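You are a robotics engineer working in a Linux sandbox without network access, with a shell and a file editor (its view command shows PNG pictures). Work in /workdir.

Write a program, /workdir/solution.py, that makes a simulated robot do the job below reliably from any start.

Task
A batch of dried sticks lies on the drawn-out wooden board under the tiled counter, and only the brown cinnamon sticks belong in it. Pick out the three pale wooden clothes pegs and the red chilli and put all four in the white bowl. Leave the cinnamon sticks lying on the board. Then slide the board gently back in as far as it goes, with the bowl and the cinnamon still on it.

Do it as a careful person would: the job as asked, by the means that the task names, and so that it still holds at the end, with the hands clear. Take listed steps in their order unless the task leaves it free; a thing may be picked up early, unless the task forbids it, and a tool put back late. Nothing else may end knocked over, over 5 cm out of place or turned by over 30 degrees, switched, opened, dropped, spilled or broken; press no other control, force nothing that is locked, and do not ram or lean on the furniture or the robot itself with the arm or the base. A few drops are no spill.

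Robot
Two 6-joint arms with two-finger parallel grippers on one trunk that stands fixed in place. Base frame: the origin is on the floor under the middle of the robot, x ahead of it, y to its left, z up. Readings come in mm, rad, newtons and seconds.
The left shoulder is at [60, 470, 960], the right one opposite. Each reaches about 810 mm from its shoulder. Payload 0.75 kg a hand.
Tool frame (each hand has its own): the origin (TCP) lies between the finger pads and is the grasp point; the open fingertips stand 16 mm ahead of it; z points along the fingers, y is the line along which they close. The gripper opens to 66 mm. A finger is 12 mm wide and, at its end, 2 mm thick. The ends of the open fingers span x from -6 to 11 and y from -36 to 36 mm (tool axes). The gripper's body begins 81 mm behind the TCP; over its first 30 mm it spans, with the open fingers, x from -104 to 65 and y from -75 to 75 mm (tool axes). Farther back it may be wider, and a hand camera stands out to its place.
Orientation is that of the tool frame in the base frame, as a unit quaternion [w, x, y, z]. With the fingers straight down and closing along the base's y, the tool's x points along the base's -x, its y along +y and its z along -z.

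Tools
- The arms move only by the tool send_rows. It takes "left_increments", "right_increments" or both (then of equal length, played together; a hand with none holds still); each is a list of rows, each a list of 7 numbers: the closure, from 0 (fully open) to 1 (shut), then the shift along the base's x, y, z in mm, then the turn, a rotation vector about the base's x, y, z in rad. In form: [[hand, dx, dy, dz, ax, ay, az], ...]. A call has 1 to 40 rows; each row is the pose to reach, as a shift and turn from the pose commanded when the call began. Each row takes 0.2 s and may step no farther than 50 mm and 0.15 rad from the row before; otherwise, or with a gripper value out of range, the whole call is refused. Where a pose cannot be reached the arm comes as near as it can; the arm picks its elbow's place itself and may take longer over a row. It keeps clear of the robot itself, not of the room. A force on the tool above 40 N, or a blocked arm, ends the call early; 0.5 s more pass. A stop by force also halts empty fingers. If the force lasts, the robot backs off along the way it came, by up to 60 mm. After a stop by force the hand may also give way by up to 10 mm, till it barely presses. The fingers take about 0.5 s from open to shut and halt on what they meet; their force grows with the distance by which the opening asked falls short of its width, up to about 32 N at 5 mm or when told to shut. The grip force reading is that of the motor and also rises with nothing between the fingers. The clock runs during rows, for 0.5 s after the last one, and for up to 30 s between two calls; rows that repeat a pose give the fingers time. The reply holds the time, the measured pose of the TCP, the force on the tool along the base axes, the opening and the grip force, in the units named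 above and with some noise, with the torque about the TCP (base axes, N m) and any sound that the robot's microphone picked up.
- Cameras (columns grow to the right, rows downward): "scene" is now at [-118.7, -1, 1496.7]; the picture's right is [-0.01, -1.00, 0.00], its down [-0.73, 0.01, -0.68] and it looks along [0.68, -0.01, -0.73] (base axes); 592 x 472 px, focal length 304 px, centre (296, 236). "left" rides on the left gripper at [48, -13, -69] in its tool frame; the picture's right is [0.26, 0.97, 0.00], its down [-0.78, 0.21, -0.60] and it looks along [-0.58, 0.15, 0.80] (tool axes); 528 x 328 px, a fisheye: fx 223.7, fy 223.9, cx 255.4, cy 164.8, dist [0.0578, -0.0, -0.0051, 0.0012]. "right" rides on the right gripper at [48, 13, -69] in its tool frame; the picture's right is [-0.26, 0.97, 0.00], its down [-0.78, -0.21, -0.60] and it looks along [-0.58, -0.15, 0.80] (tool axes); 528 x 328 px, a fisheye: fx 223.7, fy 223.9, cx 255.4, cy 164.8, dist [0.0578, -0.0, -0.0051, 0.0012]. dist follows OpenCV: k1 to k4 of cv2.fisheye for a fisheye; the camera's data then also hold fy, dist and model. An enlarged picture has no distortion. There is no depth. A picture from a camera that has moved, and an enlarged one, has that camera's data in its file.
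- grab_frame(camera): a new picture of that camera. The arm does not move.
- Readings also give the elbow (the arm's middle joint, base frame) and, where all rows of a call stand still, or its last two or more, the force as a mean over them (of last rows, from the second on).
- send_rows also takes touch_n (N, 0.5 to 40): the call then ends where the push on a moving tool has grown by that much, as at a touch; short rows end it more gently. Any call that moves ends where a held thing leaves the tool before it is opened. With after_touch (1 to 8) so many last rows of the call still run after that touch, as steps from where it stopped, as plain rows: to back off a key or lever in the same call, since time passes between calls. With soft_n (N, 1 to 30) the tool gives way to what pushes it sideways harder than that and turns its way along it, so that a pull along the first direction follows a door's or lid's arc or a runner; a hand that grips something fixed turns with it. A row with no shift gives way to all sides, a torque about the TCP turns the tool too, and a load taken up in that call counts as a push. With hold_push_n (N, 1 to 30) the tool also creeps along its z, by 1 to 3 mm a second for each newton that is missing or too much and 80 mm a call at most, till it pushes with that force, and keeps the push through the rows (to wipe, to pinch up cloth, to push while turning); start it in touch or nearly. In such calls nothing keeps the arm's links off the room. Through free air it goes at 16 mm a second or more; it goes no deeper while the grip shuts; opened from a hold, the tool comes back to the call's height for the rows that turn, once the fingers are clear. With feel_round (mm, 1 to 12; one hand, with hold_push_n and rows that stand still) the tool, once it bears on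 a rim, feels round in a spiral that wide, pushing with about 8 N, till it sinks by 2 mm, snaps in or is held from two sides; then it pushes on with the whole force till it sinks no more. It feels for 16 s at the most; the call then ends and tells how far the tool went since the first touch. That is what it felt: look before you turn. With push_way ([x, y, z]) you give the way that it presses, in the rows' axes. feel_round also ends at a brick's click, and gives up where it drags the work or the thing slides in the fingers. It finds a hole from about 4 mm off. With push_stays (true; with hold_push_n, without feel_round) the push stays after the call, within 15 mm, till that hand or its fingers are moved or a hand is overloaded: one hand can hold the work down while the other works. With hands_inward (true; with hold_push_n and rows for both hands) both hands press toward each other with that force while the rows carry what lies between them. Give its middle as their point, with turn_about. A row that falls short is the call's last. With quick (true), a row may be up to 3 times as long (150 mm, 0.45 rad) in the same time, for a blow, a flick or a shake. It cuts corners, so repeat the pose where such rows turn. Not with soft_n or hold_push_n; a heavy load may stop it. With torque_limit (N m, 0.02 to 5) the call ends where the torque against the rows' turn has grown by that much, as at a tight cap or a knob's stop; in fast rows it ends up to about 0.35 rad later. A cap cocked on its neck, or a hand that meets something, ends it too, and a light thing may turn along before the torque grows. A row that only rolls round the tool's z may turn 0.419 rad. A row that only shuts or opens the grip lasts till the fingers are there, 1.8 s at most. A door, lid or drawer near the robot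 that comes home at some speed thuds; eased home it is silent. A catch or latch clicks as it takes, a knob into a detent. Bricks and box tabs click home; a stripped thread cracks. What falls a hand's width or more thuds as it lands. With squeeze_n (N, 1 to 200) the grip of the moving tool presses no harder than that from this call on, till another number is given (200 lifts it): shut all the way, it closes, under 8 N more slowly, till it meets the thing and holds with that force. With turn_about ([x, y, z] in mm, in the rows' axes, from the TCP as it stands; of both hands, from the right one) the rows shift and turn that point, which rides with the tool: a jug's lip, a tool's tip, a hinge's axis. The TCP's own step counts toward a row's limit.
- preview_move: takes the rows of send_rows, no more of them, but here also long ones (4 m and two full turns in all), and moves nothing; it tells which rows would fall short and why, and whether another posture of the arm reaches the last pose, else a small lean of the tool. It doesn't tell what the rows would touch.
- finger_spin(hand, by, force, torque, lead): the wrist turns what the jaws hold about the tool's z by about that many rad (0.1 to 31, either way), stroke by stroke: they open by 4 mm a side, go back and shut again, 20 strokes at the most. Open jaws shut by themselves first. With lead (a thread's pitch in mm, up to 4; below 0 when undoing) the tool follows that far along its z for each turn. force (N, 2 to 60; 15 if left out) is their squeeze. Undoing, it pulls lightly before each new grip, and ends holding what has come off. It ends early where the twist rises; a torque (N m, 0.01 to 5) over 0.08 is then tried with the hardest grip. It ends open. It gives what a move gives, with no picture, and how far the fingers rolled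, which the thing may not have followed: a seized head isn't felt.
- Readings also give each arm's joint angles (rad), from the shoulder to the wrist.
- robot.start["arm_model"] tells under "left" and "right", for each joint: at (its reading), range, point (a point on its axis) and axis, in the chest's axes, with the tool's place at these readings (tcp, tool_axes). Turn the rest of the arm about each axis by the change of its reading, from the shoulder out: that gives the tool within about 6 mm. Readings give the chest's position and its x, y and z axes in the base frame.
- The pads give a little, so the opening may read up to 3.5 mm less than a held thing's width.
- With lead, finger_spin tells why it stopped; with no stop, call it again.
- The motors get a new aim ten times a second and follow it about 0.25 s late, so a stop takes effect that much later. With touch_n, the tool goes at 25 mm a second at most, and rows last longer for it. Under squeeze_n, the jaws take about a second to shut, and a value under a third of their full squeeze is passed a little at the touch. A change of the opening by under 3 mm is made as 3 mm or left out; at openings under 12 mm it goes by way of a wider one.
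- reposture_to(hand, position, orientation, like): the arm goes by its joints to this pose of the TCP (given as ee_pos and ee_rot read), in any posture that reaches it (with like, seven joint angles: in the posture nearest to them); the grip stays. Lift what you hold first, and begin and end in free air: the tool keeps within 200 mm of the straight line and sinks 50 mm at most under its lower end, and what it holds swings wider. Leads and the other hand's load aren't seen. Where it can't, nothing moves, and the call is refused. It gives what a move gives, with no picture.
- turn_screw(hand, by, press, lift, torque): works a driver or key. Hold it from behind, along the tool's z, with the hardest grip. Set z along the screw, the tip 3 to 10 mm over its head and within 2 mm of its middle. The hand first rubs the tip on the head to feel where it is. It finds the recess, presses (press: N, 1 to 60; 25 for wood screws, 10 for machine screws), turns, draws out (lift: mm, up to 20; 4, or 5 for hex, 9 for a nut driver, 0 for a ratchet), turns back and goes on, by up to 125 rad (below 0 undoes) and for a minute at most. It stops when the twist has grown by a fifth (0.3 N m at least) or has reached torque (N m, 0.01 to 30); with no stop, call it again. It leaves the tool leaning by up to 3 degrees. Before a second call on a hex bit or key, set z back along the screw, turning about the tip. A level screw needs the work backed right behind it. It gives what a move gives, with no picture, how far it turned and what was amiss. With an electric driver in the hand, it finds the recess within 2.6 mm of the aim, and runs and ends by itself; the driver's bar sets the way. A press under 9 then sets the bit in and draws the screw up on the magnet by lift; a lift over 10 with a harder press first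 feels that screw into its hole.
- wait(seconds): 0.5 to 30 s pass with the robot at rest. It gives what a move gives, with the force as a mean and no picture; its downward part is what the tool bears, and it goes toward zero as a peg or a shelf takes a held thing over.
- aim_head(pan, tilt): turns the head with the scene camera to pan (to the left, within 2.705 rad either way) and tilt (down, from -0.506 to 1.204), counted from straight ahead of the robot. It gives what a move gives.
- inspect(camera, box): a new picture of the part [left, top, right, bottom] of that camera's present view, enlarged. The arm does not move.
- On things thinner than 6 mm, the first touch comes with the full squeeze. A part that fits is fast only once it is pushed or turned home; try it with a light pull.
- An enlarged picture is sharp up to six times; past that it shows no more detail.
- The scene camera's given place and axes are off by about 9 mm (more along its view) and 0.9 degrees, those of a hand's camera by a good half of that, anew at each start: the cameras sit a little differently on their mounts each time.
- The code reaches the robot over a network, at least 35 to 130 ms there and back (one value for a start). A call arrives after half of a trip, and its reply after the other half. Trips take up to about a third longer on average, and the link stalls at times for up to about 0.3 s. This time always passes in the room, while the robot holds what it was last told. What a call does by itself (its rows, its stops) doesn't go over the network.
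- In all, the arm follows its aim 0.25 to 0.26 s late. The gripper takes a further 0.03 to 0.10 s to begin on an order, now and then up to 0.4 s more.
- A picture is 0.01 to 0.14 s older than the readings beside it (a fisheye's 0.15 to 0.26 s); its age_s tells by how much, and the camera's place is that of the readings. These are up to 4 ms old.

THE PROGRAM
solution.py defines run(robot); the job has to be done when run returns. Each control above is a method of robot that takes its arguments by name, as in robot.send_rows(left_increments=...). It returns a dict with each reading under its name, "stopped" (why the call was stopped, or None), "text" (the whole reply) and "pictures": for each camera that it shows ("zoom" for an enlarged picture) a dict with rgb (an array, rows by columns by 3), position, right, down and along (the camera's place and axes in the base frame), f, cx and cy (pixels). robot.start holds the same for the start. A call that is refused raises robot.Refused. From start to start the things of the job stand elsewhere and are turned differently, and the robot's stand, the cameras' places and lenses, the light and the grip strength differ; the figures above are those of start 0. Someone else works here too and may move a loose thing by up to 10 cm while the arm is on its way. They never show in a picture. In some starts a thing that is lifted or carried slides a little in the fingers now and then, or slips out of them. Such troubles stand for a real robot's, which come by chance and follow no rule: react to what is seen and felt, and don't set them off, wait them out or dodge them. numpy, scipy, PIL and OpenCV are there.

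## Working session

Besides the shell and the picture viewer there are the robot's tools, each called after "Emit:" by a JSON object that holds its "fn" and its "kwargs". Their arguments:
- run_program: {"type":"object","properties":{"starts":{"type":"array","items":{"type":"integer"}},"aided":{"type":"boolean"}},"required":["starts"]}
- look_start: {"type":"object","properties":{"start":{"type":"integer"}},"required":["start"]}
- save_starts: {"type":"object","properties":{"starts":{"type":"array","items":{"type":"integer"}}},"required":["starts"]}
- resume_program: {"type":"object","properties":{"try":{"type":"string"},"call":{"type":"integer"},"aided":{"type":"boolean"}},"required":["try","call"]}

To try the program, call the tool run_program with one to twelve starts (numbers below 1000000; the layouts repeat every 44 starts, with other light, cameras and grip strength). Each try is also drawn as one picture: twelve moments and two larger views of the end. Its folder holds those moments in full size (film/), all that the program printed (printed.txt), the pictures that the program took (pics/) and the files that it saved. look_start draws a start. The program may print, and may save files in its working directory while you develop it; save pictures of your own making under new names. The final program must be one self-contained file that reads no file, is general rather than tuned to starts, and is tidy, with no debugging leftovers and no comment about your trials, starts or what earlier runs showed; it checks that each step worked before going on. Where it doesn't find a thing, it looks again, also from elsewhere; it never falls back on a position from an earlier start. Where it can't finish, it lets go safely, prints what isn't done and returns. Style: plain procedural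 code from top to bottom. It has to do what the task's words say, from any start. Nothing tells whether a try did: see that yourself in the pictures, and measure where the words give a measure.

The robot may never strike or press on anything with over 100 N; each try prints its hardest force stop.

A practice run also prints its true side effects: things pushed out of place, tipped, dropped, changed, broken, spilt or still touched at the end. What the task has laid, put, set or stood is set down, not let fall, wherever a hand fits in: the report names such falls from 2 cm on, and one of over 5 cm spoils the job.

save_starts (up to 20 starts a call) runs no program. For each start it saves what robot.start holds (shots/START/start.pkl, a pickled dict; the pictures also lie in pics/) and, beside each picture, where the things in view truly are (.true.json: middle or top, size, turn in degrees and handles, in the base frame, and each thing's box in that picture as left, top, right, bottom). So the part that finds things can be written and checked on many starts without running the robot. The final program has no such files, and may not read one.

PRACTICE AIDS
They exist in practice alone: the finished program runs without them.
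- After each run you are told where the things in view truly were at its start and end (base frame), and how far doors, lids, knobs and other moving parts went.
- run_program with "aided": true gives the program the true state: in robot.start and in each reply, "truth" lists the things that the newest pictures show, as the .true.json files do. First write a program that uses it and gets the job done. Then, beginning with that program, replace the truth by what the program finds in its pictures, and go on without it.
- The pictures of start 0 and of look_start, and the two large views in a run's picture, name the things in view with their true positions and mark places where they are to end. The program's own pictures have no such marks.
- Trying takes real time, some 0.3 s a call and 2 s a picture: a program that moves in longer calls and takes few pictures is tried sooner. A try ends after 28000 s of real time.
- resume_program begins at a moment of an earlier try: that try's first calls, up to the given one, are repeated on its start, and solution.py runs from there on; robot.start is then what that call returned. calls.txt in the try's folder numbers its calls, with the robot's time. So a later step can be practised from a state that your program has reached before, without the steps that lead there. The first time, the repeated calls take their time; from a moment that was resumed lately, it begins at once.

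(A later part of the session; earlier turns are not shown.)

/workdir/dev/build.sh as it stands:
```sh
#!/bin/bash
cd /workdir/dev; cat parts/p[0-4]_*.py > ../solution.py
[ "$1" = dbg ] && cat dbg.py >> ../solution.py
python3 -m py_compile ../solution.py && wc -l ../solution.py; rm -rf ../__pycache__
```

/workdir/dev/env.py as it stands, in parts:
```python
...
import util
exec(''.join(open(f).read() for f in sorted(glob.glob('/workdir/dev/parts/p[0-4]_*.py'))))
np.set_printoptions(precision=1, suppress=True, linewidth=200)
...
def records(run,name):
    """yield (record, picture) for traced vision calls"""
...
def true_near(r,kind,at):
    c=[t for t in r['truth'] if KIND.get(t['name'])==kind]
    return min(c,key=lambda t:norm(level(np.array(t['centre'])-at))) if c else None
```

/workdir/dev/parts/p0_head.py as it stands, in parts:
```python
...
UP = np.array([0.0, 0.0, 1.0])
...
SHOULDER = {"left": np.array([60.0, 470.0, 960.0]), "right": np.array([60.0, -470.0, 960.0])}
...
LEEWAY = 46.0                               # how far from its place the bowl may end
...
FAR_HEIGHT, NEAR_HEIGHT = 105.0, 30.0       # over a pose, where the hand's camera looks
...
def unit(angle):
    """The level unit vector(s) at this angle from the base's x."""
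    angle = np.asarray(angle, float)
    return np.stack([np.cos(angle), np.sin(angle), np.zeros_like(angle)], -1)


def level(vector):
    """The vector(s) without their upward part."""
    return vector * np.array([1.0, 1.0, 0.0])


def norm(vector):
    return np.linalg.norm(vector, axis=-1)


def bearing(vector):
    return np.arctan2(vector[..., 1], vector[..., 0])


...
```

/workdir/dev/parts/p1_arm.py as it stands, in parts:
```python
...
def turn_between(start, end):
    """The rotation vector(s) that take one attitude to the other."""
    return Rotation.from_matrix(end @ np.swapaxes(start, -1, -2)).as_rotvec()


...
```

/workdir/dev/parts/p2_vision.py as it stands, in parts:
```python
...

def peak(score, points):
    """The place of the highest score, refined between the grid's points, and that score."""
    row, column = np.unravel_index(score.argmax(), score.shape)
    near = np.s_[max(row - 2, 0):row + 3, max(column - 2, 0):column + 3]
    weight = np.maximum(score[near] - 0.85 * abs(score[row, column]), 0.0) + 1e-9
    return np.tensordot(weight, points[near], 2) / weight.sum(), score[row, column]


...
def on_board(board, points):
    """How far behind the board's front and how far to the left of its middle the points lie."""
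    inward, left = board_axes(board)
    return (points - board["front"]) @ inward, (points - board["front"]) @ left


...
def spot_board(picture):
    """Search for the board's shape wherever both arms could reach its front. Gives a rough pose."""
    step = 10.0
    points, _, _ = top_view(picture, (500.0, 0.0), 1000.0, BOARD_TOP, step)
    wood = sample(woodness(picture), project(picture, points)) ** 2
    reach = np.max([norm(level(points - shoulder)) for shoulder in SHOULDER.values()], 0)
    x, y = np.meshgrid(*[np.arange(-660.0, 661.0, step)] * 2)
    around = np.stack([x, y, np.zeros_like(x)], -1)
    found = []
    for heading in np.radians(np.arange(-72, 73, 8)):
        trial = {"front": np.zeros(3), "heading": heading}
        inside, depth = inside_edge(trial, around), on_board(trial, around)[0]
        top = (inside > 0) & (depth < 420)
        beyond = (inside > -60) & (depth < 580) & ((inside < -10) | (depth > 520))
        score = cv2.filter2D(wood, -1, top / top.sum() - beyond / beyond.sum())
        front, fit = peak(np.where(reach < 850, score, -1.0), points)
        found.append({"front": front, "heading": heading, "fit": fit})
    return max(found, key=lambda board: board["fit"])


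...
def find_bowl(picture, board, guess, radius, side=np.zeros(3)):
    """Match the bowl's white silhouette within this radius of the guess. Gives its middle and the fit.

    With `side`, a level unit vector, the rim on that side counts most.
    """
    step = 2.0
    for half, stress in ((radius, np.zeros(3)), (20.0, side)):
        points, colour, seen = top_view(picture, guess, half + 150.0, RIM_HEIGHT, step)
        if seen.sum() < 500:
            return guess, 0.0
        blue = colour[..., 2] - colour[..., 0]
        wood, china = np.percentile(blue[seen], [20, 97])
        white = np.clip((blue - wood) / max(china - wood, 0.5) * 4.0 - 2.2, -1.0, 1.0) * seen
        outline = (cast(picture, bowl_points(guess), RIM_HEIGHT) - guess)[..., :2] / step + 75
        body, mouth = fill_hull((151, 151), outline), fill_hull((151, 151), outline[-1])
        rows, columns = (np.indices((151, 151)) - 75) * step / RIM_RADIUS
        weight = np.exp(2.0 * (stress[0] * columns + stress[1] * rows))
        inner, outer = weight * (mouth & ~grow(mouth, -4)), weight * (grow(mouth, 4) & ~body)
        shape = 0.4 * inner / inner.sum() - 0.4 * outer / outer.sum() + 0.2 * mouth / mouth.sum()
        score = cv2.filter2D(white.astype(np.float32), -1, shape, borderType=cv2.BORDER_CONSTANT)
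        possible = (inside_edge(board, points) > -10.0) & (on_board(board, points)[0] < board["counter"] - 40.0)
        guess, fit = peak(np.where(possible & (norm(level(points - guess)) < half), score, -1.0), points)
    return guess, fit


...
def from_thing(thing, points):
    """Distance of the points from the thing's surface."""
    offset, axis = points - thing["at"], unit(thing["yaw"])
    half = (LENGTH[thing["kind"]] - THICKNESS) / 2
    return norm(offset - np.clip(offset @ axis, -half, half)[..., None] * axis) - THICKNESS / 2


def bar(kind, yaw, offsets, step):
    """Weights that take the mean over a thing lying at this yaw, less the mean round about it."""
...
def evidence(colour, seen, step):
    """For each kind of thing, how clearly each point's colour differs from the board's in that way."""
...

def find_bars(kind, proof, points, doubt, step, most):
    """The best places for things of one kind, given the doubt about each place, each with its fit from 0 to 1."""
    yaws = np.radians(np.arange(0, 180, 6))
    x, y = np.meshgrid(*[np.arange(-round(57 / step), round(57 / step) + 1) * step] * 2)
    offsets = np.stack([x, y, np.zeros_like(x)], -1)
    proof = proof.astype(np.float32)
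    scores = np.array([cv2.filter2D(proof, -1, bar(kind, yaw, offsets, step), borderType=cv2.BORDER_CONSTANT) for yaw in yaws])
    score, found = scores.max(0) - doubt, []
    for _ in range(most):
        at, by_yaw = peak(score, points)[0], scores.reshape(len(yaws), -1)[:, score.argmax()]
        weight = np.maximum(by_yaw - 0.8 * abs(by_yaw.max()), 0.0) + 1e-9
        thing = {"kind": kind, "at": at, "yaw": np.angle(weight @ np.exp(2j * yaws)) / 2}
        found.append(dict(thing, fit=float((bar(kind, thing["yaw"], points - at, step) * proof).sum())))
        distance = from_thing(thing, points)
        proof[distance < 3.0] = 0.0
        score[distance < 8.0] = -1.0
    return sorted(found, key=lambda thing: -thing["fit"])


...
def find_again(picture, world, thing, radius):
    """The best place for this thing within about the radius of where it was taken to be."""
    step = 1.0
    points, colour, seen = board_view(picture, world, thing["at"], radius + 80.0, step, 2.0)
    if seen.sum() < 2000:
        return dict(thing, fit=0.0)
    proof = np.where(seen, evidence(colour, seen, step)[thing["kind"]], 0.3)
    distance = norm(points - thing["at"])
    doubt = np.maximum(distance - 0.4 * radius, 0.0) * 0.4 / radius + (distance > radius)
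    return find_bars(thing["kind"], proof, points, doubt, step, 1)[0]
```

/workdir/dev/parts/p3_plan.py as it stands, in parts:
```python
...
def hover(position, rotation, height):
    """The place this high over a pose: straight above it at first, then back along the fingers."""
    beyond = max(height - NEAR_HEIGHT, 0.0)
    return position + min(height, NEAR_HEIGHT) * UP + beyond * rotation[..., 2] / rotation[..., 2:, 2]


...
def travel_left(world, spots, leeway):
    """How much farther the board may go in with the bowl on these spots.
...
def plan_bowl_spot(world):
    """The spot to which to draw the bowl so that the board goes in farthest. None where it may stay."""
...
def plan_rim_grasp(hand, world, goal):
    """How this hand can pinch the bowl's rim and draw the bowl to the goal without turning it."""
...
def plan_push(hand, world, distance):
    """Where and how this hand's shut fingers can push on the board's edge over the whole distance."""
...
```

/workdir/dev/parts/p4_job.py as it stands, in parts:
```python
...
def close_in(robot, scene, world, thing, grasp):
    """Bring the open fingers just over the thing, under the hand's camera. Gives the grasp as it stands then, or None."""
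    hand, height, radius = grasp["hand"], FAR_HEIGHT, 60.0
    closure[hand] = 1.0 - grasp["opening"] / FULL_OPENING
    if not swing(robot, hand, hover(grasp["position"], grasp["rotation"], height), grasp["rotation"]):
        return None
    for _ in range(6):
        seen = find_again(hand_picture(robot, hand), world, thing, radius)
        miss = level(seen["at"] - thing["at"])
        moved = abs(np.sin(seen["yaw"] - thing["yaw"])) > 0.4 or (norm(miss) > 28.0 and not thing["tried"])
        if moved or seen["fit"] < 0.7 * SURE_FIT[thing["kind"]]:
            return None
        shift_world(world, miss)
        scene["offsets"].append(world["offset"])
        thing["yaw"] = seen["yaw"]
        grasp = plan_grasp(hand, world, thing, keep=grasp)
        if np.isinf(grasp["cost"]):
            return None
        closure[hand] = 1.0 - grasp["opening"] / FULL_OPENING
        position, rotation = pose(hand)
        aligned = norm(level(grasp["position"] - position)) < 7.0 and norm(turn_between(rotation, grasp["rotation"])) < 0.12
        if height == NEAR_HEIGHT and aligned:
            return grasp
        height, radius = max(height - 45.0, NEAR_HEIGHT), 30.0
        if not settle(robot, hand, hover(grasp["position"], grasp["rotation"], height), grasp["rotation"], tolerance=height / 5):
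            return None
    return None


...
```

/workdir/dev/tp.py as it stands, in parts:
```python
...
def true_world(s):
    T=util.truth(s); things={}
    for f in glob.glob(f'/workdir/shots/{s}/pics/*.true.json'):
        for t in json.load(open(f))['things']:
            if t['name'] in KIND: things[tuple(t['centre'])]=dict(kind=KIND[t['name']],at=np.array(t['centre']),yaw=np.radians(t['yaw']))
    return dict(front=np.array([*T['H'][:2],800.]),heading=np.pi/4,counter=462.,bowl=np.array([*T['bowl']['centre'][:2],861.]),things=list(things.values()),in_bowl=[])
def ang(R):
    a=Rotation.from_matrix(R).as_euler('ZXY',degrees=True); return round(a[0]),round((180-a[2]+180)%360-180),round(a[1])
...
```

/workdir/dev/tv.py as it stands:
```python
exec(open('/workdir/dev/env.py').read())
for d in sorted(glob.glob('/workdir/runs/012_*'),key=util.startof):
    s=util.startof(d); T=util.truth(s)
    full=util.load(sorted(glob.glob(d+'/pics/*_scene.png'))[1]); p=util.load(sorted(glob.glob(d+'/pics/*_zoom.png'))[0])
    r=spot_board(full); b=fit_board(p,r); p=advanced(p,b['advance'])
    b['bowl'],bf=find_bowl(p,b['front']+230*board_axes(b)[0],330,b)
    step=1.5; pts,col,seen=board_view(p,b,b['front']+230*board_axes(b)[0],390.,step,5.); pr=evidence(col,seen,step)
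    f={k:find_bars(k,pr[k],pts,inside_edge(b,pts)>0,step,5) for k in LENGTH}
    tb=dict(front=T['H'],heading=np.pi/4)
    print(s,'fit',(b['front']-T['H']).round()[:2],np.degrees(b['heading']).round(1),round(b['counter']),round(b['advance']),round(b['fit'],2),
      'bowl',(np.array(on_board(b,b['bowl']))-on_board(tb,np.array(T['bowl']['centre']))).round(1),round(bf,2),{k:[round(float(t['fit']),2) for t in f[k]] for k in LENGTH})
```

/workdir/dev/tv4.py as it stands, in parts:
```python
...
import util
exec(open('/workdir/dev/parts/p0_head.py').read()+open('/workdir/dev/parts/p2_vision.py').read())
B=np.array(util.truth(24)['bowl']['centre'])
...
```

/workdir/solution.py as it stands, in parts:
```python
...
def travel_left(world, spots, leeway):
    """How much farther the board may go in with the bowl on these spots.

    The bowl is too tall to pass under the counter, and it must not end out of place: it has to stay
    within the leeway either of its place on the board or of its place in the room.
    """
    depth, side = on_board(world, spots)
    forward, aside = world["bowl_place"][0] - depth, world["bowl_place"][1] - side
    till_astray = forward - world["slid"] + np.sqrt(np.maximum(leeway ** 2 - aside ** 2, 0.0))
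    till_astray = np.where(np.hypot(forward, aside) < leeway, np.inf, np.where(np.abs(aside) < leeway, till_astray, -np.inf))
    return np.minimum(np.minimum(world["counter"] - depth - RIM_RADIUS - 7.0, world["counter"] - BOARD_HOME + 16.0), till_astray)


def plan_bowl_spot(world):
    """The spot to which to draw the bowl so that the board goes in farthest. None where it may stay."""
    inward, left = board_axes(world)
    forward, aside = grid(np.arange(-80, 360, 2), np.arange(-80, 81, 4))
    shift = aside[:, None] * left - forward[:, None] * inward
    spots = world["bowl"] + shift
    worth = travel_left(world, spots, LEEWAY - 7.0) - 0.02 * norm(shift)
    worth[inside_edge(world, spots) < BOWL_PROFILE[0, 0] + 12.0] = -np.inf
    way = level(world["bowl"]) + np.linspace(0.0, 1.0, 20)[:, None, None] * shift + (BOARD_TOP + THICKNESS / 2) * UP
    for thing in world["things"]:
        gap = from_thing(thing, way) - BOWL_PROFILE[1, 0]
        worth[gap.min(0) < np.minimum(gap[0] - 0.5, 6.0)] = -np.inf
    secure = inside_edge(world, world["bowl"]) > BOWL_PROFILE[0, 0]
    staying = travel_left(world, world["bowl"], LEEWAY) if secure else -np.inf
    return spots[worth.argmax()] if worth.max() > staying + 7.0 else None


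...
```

View /workdir/dev/m0.png

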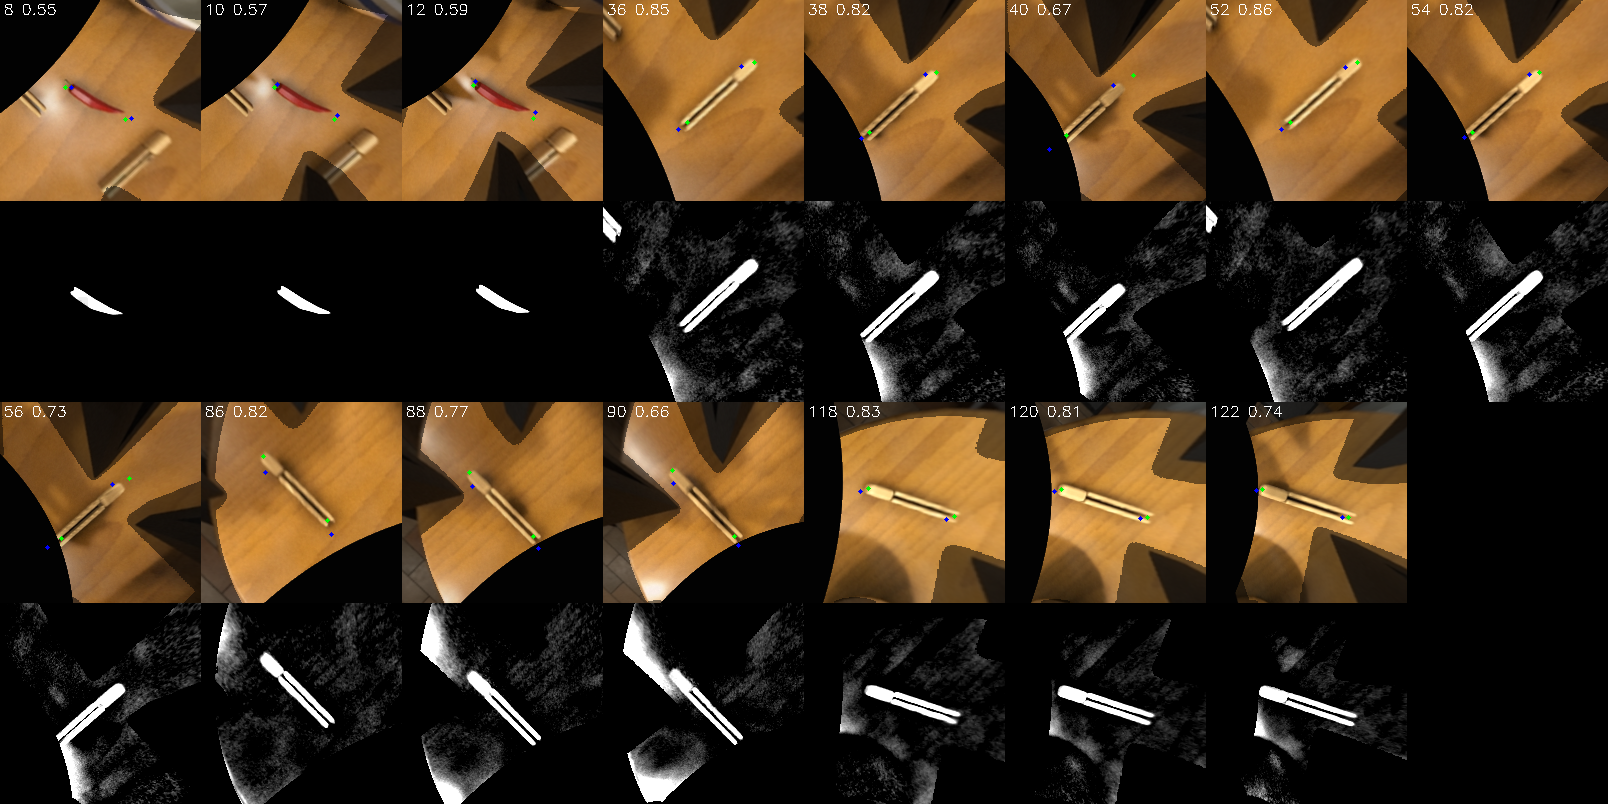

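```bash
cd /workdir/dev; cat > ed.py <<'EOF'
import re
def sub(f,a,b,n=1):
    f='/workdir/dev/parts/'+f; s=open(f).read(); assert s.count(a)==n,(f,a,s.count(a)); open(f,'w').write(s.replace(a,b))
def subfn(f,name,new):
    f='/workdir/dev/parts/'+f; s=open(f).read(); m=re.search(r'^def '+name+r'\(.*?(?=^def |^# ---|\Z)',s,re.S|re.M); assert m,name
    open(f,'w').write(s[:m.start()]+(new.strip('\n')+'\n\n\n' if new.strip() else '')+s[m.end():])
H,A,V,P,J='p0_head.py','p1_arm.py','p2_vision.py','p3_plan.py','p4_job.py'
EOF
python3 - <<'EOF'
from ed import *
subfn(V,'find_bars','''
def find_bars(kind, proof, points, doubt, step, most, unseen=None):
    """The best places for things of one kind, given the doubt about each place, each with its fit from 0 to 1.

    With `unseen`, a thing may run on into that part of the view.
    """
    yaws = np.radians(np.arange(0, 180, 6))
    x, y = np.meshgrid(*[np.arange(-round(57 / step), round(57 / step) + 1) * step] * 2)
    shapes = [bar(kind, yaw, np.stack([x, y, np.zeros_like(x)], -1), step) for yaw in yaws]
    scores = np.array([match(proof, shape) for shape in shapes])
    if unseen is not None:
        scores += [0.3 * match(unseen, np.maximum(shape, 0.0)) for shape in shapes]
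    score, found = scores.max(0) - doubt, []
    for _ in range(most):
        at, by_yaw = peak(score, points)[0], scores.reshape(len(yaws), -1)[:, score.argmax()]
        weight = np.maximum(by_yaw - 0.8 * abs(by_yaw.max()), 0.0) + 1e-9
        thing = {"kind": kind, "at": at, "yaw": np.angle(weight @ np.exp(2j * yaws)) / 2}
        found.append(dict(thing, fit=float((bar(kind, thing["yaw"], points - at, step) * proof).sum())))
        distance = from_thing(thing, points)
        proof = proof * (distance > 3.0)
        score[distance < 8.0] = -1.0
    return sorted(found, key=lambda thing: -thing["fit"])
''')
sub(V,'''def peak(score, points):''','''def match(image, weights):
    """The weighted sum of the image round each of its points."""
    return cv2.filter2D(image.astype(np.float32), -1, weights, borderType=cv2.BORDER_CONSTANT)


def peak(score, points):''')
sub(V,'score = cv2.filter2D(white.astype(np.float32), -1, shape, borderType=cv2.BORDER_CONSTANT)\n        possible','possible')
sub(V,'< half), score, -1.0), points)','< half), match(white, shape), -1.0), points)')
sub(V,'score = cv2.filter2D(wood, -1, top / top.sum() - beyond / beyond.sum())','score = match(wood, top / top.sum() - beyond / beyond.sum())')
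sub(V,'''    proof = np.where(seen, evidence(colour, seen, step)[thing["kind"]], 0.3)
    distance = norm(points - thing["at"])
''','''    proof, distance = evidence(colour, seen, step)[thing["kind"]], norm(points - thing["at"])
''')
sub(V,'doubt, step, 1)[0]','doubt, step, 1, unseen=~seen)[0]')
sub(P,'''    beyond = max(height - NEAR_HEIGHT, 0.0)
    return position + min(height, NEAR_HEIGHT) * UP + beyond * rotation[..., 2] / rotation[..., 2:, 2]''','''    straight = min(height, 18.0)
    return position + straight * UP + (height - straight) * rotation[..., 2] / rotation[..., 2:, 2]''')
sub(J,'''        aligned = norm(level(grasp["position"] - position)) < 7.0 and norm(turn_between(rotation, grasp["rotation"])) < 0.12
        if height == NEAR_HEIGHT and aligned:
''','''        astray = norm(level(hover(grasp["position"], grasp["rotation"], height) - position))
        if height == NEAR_HEIGHT and astray < 7.0 and norm(turn_between(rotation, grasp["rotation"])) < 0.12:
''')
EOF
cd ..; dev/build.sh dbg; cat > /tmp/t.py <<'EOF'
exec(open('/workdir/dev/env.py').read())
run=glob.glob('/workdir/runs/014*')[0]
for r,p in records(run,'find_again'):
    _,w,t,rad=r['args']; t0=time.time(); s=find_again(p,w,t,rad); tr=true_near(r,t['kind'],s['at']); print(r['call'],s['at'][:2]-tr['centre'][:2],round(s['fit'],2),round(time.time()-t0,2))
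W=w
for r,p in records(run,'find_bowl'):
    if r['hand']=='zoom': continue
    tr=true_near(r,'bowl',r['result'][0]); side={150:unit(np.radians(-130)),152:unit(np.radians(-130)),172:unit(np.radians(190)),174:unit(np.radians(190))}.get(r['call'],np.zeros(3))
    b,f=find_bowl(p,W,r['args'][1],130,side); print(r['call'],b[:2]-tr['centre'][:2],round(f,2))
exec(open('/workdir/dev/tp.py').read().split("KIND=")[1].split("if __name__")[0].split('\n',1)[1])
for s in range(44):
    w=true_world(s); w['things']=[t for t in w['things'] if t['kind']=='cinnamon']; w['counter']=464.; w['slid']=0; w['bowl_place']=np.array(on_board(w,w['bowl']))
    t0=time.time(); g=plan_bowl_spot(w); t1=time.time()
    if g is None: print(s,w['bowl_place'],'stay',travel_left(w,w['bowl'],LEEWAY)); continue
    r=min((plan_rim_grasp(h,w,g) for h in SHOULDER),key=lambda p:p['cost'])
    w['bowl']=g; t=travel_left(w,g,LEEWAY)-3
    pu=min((plan_push(h,w,t) for h in SHOULDER),key=lambda p:p['cost'])
    print(s,w['bowl_place'],np.array(on_board(w,g)),round(float(t)),r['hand'],round(r['cost'],1),ang(r['rotation']),round(np.degrees(bearing(r['side']))),'push',pu['hand'],round(pu['cost'],1),round(on_board(w,pu['position'])[1]),ang(pu['rotation']),round(t1-t0,2))
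EOF
python3 /tmp/t.py; python3 dev/tv.py 2>&1 | tail -3
```

```text
1171 ../solution.py
8 [-6.   0.6] 0.55 0.23
10 [-2.8  3.4] 0.57 0.17
12 [-1.7  5.2] 0.59 0.15
36 [11.2 -5.9] 0.85 0.2
38 [ 9.4 -3.6] 0.83 0.17
40 [ 18.1 -11.2] 0.71 0.14
52 [10.2 -5.6] 0.86 0.2
54 [ 9.  -3.7] 0.83 0.17
56 [15.1 -7.6] 0.75 0.15
86 [ -2.6 -15. ] 0.82 0.21
88 [ -2.6 -12. ] 0.78 0.17
90 [ 0.4 -8. ] 0.68 0.15
118 [ 8.1 -2.5] 0.83 0.21
120 [ 7.  -1.5] 0.82 0.17
122 [ 3.1 -1.4] 0.77 0.15
22 [-0.5 -3. ] 0.51
24 [1.  0.4] 0.31
67 [ 1.4 -6.2] 0.53
69 [-0.1  0.2] 0.34
100 [-1. -4.] 0.51
103 [-0.1 -0.4] 0.35
133 [-1.5 -7.1] 0.48
136 [ 4.2 -2.3] 0.41
150 [ 2.1 -7.9] 0.61
152 [ 0.1 -5.4] 0.59
172 [5.7 0.8] 0.53
174 [5.9 2.3] 0.53
0 [291.3   2.8] [47.3  2.8] 287 left 1.0 (-60, 21, 22) -150 push left 1.9 158 (15, 25, 0) 0.0
1 [115.3 -55.9] [ 77.3 -55.9] 303 right 0.2 (-40, 0, 22) -130 push left 1.4 100 (0, 25, 0) 0.0
2 [282.1   3.5] [46.1  3.5] 279 left 1.3 (-70, 21, 22) -160 push left 1.9 140 (15, 35, 0) 0.0
3 [138.6  -2.8] [100.6  -2.8] 279 right 0.2 (-40, 0, 22) -130 push left 1.7 130 (0, 25, 0) 0.0
4 [238.3   3.5] [46.3  3.5] 235 left 1.9 (10, 14, -22) 100 push left 1.9 158 (15, 25, 0) 0.0
5 [193.7 -38.2] [155.7 -38.2] 224 right 0.2 (130, 0, -22) -140 push left 1.7 130 (0, 25, 0) 0.0
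6 [199.4 -58. ] [161.4 -58. ] 219 right 0.2 (-40, 7, 22) -130 push left 1.1 118 (15, 25, 0) 0.0
7 [231.2  -2.1] [47.2 -2.1] 227 right 1.7 (-40, 14, 30) -130 push left 1.8 158 (15, 25, 0) 0.0
8 [115.3  -0.7] [77.3 -0.7] 303 right 0.2 (140, 0, -22) -130 push left 1.8 158 (15, 25, 0) 0.0
9 [319.6   2.8] [47.6  2.8] 315 left 1.9 (-100, 14, 22) 170 push left 1.9 158 (15, 25, 0) 0.0
10 [224.2 -53. ] [ 50.2 -49. ] 217 right 1.2 (130, 7, -30) -140 push left 1.1 118 (15, 25, 0) 0.02
11 [134.4   8.5] [96.4  8.5] 284 right 0.2 (140, 0, -22) -130 push left 1.8 130 (0, 25, 0) 0.0
12 [319.6   2.8] [47.6  2.8] 315 left 1.9 (-100, 14, 22) 170 push left 1.9 158 (15, 25, 0) 0.0
13 [119.5  12. ] [81.5 12. ] 298 right 0.2 (140, 0, -22) -130 push left 1.8 158 (15, 25, 0) 0.01
14 [211.4  50.2] [173.4  50.2] 207 left 0.4 (-50, 14, 22) -140 push left 1.1 118 (15, 25, 0) 0.02
15 [185.3  -2.8] [147.3  -2.8] 233 right 0.2 (140, 0, -22) -130 push left 1.1 118 (15, 25, 0) 0.0
16 [115.3   3.5] [77.3  3.5] 303 right 0.2 (140, 0, -22) -130 push left 1.5 138 (15, 25, 0) 0.0
17 [197.3  19.1] [159.3  19.1] 221 right 0.2 (-50, 0, 22) -140 push left 1.7 130 (0, 25, 0) 0.0
18 [210.7   2.8] [172.7   2.8] 207 right 1.0 (-30, 21, 22) -120 push left 1.7 130 (0, 25, 0) 0.0
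19 [254.6   2.8] [46.6  2.8] 251 left 1.3 (-70, 21, 22) -160 push left 1.9 140 (15, 35, 0) 0.0
20 [100.4   2.8] [62.4  2.8] 318 right 0.2 (140, 0, -22) -130 push left 1.8 158 (15, 25, 0) 0.02
21 [280.7   3.5] [46.7  3.5] 277 left 1.6 (-90, 14, 22) 180 push left 1.9 140 (15, 35, 0) 0.0
22 [272.2   3.5] [46.2  3.5] 269 left 1.9 (-100, 14, 22) 170 push left 1.9 158 (15, 25, 0) 0.0
23 [96.9  3.5] [58.9  3.5] 321 right 0.2 (140, 0, -22) -130 push left 1.6 148 (15, 25, 0) 0.0
24 [76.4  2.8] [46.4  2.8] 333 right 0.2 (140, 0, -22) -130 push left 1.9 158 (15, 25, 0) 0.0
25 [105.4   3.5] [67.4  3.5] 313 right 0.2 (-40, 0, 22) -130 push left 1.6 148 (15, 25, 0) 0.0
26 [109.6 -54.4] [ 71.6 -54.4] 308 right 0.2 (140, 0, -22) -130 push left 1.4 100 (0, 25, 0) 0.0
27 [177.5   6.4] [139.5   6.4] 241 right 0.2 (-40, 0, 22) -130 push left 1.7 130 (0, 25, 0) 0.0
28 [221.3  -7.8] [47.3 -7.8] 217 right 1.2 (140, 7, -30) -130 push left 1.6 148 (15, 25, 0) 0.0
29 [185.3 -25.5] [147.3 -25.5] 233 right 0.2 (-40, 0, 22) -130 push left 1.7 130 (0, 25, 0) 0.01
30 [152.    7.8] [114.    7.8] 266 right 0.3 (-40, 7, 22) -130 push left 1.4 138 (15, 25, 0) 0.0
31 [193.    3.5] [155.    3.5] 225 left 1.3 (-70, 21, 22) -160 push left 1.4 100 (0, 25, 0) 0.0
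32 [215.   -2.8] [177.   -2.8] 203 right 1.2 (-40, 0, 30) -130 push left 1.7 130 (0, 25, 0) 0.0
33 [135.1  77.1] [97.1 77.1] 283 right 0.2 (140, 0, -22) -130 push left 3.2 200 (15, 35, 0) 0.02
34 [142.8  50.9] [104.8  50.9] 275 right 0.2 (-40, 0, 22) -130 push left 1.8 130 (15, 35, 0) 0.0
35 [272.2   3.5] [46.2  3.5] 269 left 1.9 (-100, 14, 22) 170 push left 1.9 158 (15, 25, 0) 0.0
36 [248.2   3.5] [46.2  3.5] 245 left 1.6 (-90, 14, 22) 180 push left 1.9 140 (15, 35, 0) 0.0
37 [177.5  17.7] [139.5  17.7] 241 right 0.2 (-40, 0, 22) -130 push left 1.7 130 (0, 25, 0) 0.0
38 [216.4   2.8] [46.4  2.8] 213 right 1.2 (-40, 0, 30) -130 push left 1.9 158 (15, 25, 0) 0.02
39 [328.1   2.8] [46.1  2.8] 325 left 1.9 (-100, 14, 22) 170 push left 1.9 158 (15, 25, 0) 0.0
40 [256.    4.2] [48.   4.2] 251 left 1.6 (-90, 14, 22) 180 push left 1.9 140 (15, 35, 0) 0.0
41 [118.8   7.1] [80.8  7.1] 299 right 0.2 (140, 0, -22) -130 push left 1.8 158 (15, 25, 0) 0.01
42 [215.   33.9] [177.   33.9] 203 left 1.0 (-60, 21, 22) -150 push left 1.7 130 (0, 25, 0) 0.01
43 [94.8 65.1] [56.8 65.1] 323 right 0.2 (-40, 0, 22) -130 push left 3.6 210 (0, 25, 0) 0.02
                 ~~~~~~~~~^^^^^^^^^^^^^^^^^^^^^^^^^^^^^^^^^^^^^^^^^
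  File "<string>", line 410, in find_bowl
TypeError: unsupported operand type(s) for +: 'dict' and 'float'
```

```bash
cd /workdir/dev; python3 - <<'EOF'
from ed import *
sub(V,'0.3 * match(unseen','0.5 * match(unseen')
sub(P,'RIM_RADIUS - 7.0, world','RIM_RADIUS - 4.0, world')
sub(P,'LEEWAY - 7.0','LEEWAY - 6.0')
EOF
cd ..; sed -i 's/find_bowl(p,b\[.front.\]+230\*board_axes(b)\[0\],330,b)/find_bowl(p,b,b["front"]+230*board_axes(b)[0],330)/; s/inside_edge(b,pts)>0,step/1.*(inside_edge(b,pts)<0),step/' dev/tv.py; dev/build.sh dbg; python3 /tmp/t.py | head -15; python3 dev/tv.py 2>&1 | tail -3; python3 -m pyflakes solution.py 2>&1 | head
```

```text
1171 ../solution.py
8 [-6.   0.6] 0.55 0.22
10 [-2.8  3.4] 0.57 0.17
12 [-1.7  5.2] 0.59 0.14
36 [11.2 -5.9] 0.85 0.2
38 [ 9.4 -3.6] 0.83 0.17
40 [ 18.  -11.2] 0.71 0.14
52 [10.2 -5.6] 0.86 0.2
54 [ 9.  -3.7] 0.83 0.17
56 [15.1 -7.6] 0.75 0.14
86 [ -2.6 -15. ] 0.82 0.21
88 [ -2.6 -12. ] 0.78 0.17
90 [ 0.4 -8. ] 0.68 0.14
118 [ 8.1 -2.5] 0.83 0.2
120 [ 7.  -1.5] 0.82 0.17
122 [ 3.1 -1.4] 0.77 0.14
38 fit [-10.   1.] 43.5 470 -3 0.94 bowl [ 1.1 -3.2] 0.9 {'peg': [0.69, 0.68, 0.48, 0.02, -0.02], 'chilli': [0.78, 0.0, 0.0, 0.0, 0.0], 'cinnamon': [0.78, 0.73, 0.0, 0.0, 0.0]}
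41 fit [-23.  -1.] 45.0 463 -3 0.95 bowl [ 2.  -3.4] 0.89 {'peg': [0.73, 0.69, 0.6, 0.02, -0.03], 'chilli': [0.57, 0.0, 0.0, 0.0, 0.0], 'cinnamon': [0.78, 0.73, 0.0, 0.0, 0.0]}
43 fit [-13.  -2.] 44.9 464 -11 0.95 bowl [ 0.5 -2.1] 0.88 {'peg': [0.78, 0.71, 0.66, 0.34, 0.25], 'chilli': [0.53, 0.0, 0.0, 0.0, 0.0], 'cinnamon': [0.55, 0.53, 0.0, 0.0, 0.0]}
python3.13: No module named pyflakes
```

```bash
cd /workdir/dev; python3 - <<'EOF'
from ed import *
sub(V,'np.maximum(distance - 0.4 * radius, 0.0) * 0.4 / radius + (distance > radius)','np.maximum(distance - 22.0, 0.0) / 100.0 + (distance > radius)')
EOF
cd ..; dev/build.sh dbg; python3 /tmp/t.py | sed -n '4,9p'
```

```text
1171 ../solution.py
36 [11.2 -5.9] 0.85 0.22
38 [ 9.4 -3.6] 0.83 0.17
40 [10.7 -4.6] 0.72 0.15
52 [10.2 -5.6] 0.86 0.21
54 [ 9.  -3.7] 0.83 0.17
56 [ 8.4 -1.5] 0.8 0.15
```

Emit:
{"fn": "run_program", "kwargs": {"starts": [1,9,41,26], "aided": true}}

```text
start 1: the program ran to its end; ended at 407 s after 279 calls; force stops 0; side effects: none; picture: runs/015_start1/film.png
truly, at the start (base frame, mm): dried chilli middle [487.0, 46.0, 806.0], turned 47.0 degrees; soup bowl middle [615.0, -48.0, 830.0], turned 54.0 degrees; dolly peg middle [501.0, 118.0, 805.0], turned -38.0 degrees; dolly peg middle [593.0, 91.0, 805.0], turned 49.0 degrees; dolly peg middle [706.0, -169.0, 805.0], turned -45.0 degrees; pull-out board middle [763.0, 180.0, 786.0], slid to 200.0 (shut 0.0, open 200.0)
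truly, at the end (base frame, mm): dried chilli middle [801.0, 145.0, 810.0], turned 39.0 degrees; soup bowl middle [800.0, 144.0, 830.0], turned 58.0 degrees; dolly peg middle [799.0, 144.0, 833.0], turned -154.0 degrees; dolly peg middle [799.0, 143.0, 844.0], turned 37.0 degrees; dolly peg middle [797.0, 145.0, 822.0], turned 39.0 degrees; pull-out board middle [975.0, 392.0, 786.0], slid to -100.1 (shut 0.0, open 200.0)
truly, parts that move: pull-out board slides from 0 (shut) to 200 (open) mm: 200 at the start, -100.1 to 200 on the way, -100.1 at the end
#90 draw_bowl True
#92 draw_bowl False
#119 lay_on_board None
#158 close_in None
#162 close_in None
#164 draw_bowl False
#198 lay_on_board None
#234 draw_bowl False
#276 push_board False
Not done: the bowl keeps the board about 19 mm from its stop.
calls 279 clock 406.8 real 1126

start 9: the program ran to its end; ended at 363 s after 246 calls; force stops 0; side effects: bowl was pushed out of place; dried chilli was let fall 3 cm into its place; dolly peg was let fall 2 cm into its place; dolly peg was let fall 2 cm into its place; picture: runs/015_start9/film.png
truly, at the start (base frame, mm): dried chilli middle [461.0, 152.0, 806.0], turned -100.0 degrees; soup bowl middle [682.0, 102.0, 830.0], turned -45.0 degrees; dolly peg middle [583.0, 215.0, 805.0], turned -45.0 degrees; dolly peg middle [618.0, 250.0, 805.0], turned -45.0 degrees; dolly peg middle [718.0, -93.0, 805.0], turned 80.0 degrees; pull-out board middle [728.0, 144.0, 786.0], slid to 200.0 (shut 0.0, open 200.0)
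truly, at the end (base frame, mm): dried chilli middle [715.0, 131.0, 810.0], turned 27.0 degrees; soup bowl middle [717.0, 127.0, 830.0], turned 7.0 degrees; dolly peg middle [715.0, 130.0, 823.0], turned 26.0 degrees; dolly peg middle [714.0, 116.0, 819.0], turned 27.0 degrees; dolly peg middle [708.0, 142.0, 824.0], turned 26.0 degrees; pull-out board middle [945.0, 361.0, 786.0], slid to -107.0 (shut 0.0, open 200.0)
truly, parts that move: pull-out board slides from 0 (shut) to 200 (open) mm: 200 at the start, -107 to 200 on the way, -107 at the end
#12 close_in None
#133 draw_bowl True
#139 close_in None
#146 close_in None
#196 draw_bowl True
#199 draw_bowl False
#243 push_board False
Not done: the bowl keeps the board about 13 mm from its stop.
calls 246 clock 362.6 real 1001

start 41: the program ran to its end; ended at 274 s after 192 calls; force stops 0; side effects: none; picture: runs/015_start41/film.png
truly, at the start (base frame, mm): dried chilli middle [594.0, 56.0, 806.0], turned 116.0 degrees; soup bowl middle [537.0, -37.0, 830.0], turned 135.0 degrees; dolly peg middle [397.0, 40.0, 805.0], turned -121.0 degrees; dolly peg middle [485.0, 127.0, 805.0], turned -66.0 degrees; dolly peg middle [651.0, -144.0, 805.0], turned -129.0 degrees; pull-out board middle [728.0, 144.0, 786.0], slid to 200.0 (shut 0.0, open 200.0); cinnamon stick middle [701.0, -91.0, 804.0], turned -45.0 degrees
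truly, at the end (base frame, mm): dried chilli middle [728.0, 146.0, 810.0], turned 128.0 degrees; soup bowl middle [728.0, 146.0, 830.0], turned 132.0 degrees; dolly peg middle [735.0, 143.0, 823.0], turned -140.0 degrees; dolly peg middle [713.0, 149.0, 840.0], turned -68.0 degrees; dolly peg middle [726.0, 145.0, 833.0], turned -139.0 degrees; pull-out board middle [939.0, 355.0, 786.0], slid to -98.1 (shut 0.0, open 200.0)
truly, parts that move: pull-out board slides from 0 (shut) to 200 (open) mm: 200 at the start, -98.1 to 200 on the way, -98.1 at the end
#146 draw_bowl True
#149 draw_bowl False
#189 push_board False
Not done: the bowl keeps the board about 22 mm from its stop.
calls 192 clock 273.7 real 757

start 26: the program ran to its end; ended at 334 s after 232 calls; force stops 0; side effects: dolly peg was let fall 2 cm into its place; picture: runs/015_start26/film.png
truly, at the start (base frame, mm): dried chilli middle [507.0, 45.0, 806.0], turned -38.0 degrees; soup bowl middle [610.0, -52.0, 830.0], turned -41.0 degrees; dolly peg middle [439.0, 111.0, 805.0], turned 9.0 degrees; dolly peg middle [554.0, 170.0, 805.0], turned 154.0 degrees; dolly peg middle [701.0, -163.0, 805.0], turned -45.0 degrees; pull-out board middle [763.0, 179.0, 786.0], slid to 200.0 (shut 0.0, open 200.0)
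truly, at the end (base frame, mm): dried chilli middle [810.0, 137.0, 810.0], turned 23.0 degrees; soup bowl middle [809.0, 138.0, 830.0], turned -49.0 degrees; dolly peg middle [809.0, 135.0, 822.0], turned 12.0 degrees; dolly peg middle [799.0, 151.0, 826.0], turned 24.0 degrees; dolly peg middle [810.0, 121.0, 824.0], turned 10.0 degrees; pull-out board middle [985.0, 401.0, 786.0], slid to -113.9 (shut 0.0, open 200.0)
truly, parts that move: pull-out board slides from 0 (shut) to 200 (open) mm: 200 at the start, -113.9 to 200 on the way, -113.9 at the end
#121 draw_bowl True
#123 draw_bowl False
#150 lay_on_board None
#188 draw_bowl False
#229 push_board False
calls 232 clock 333.6 real 956
```

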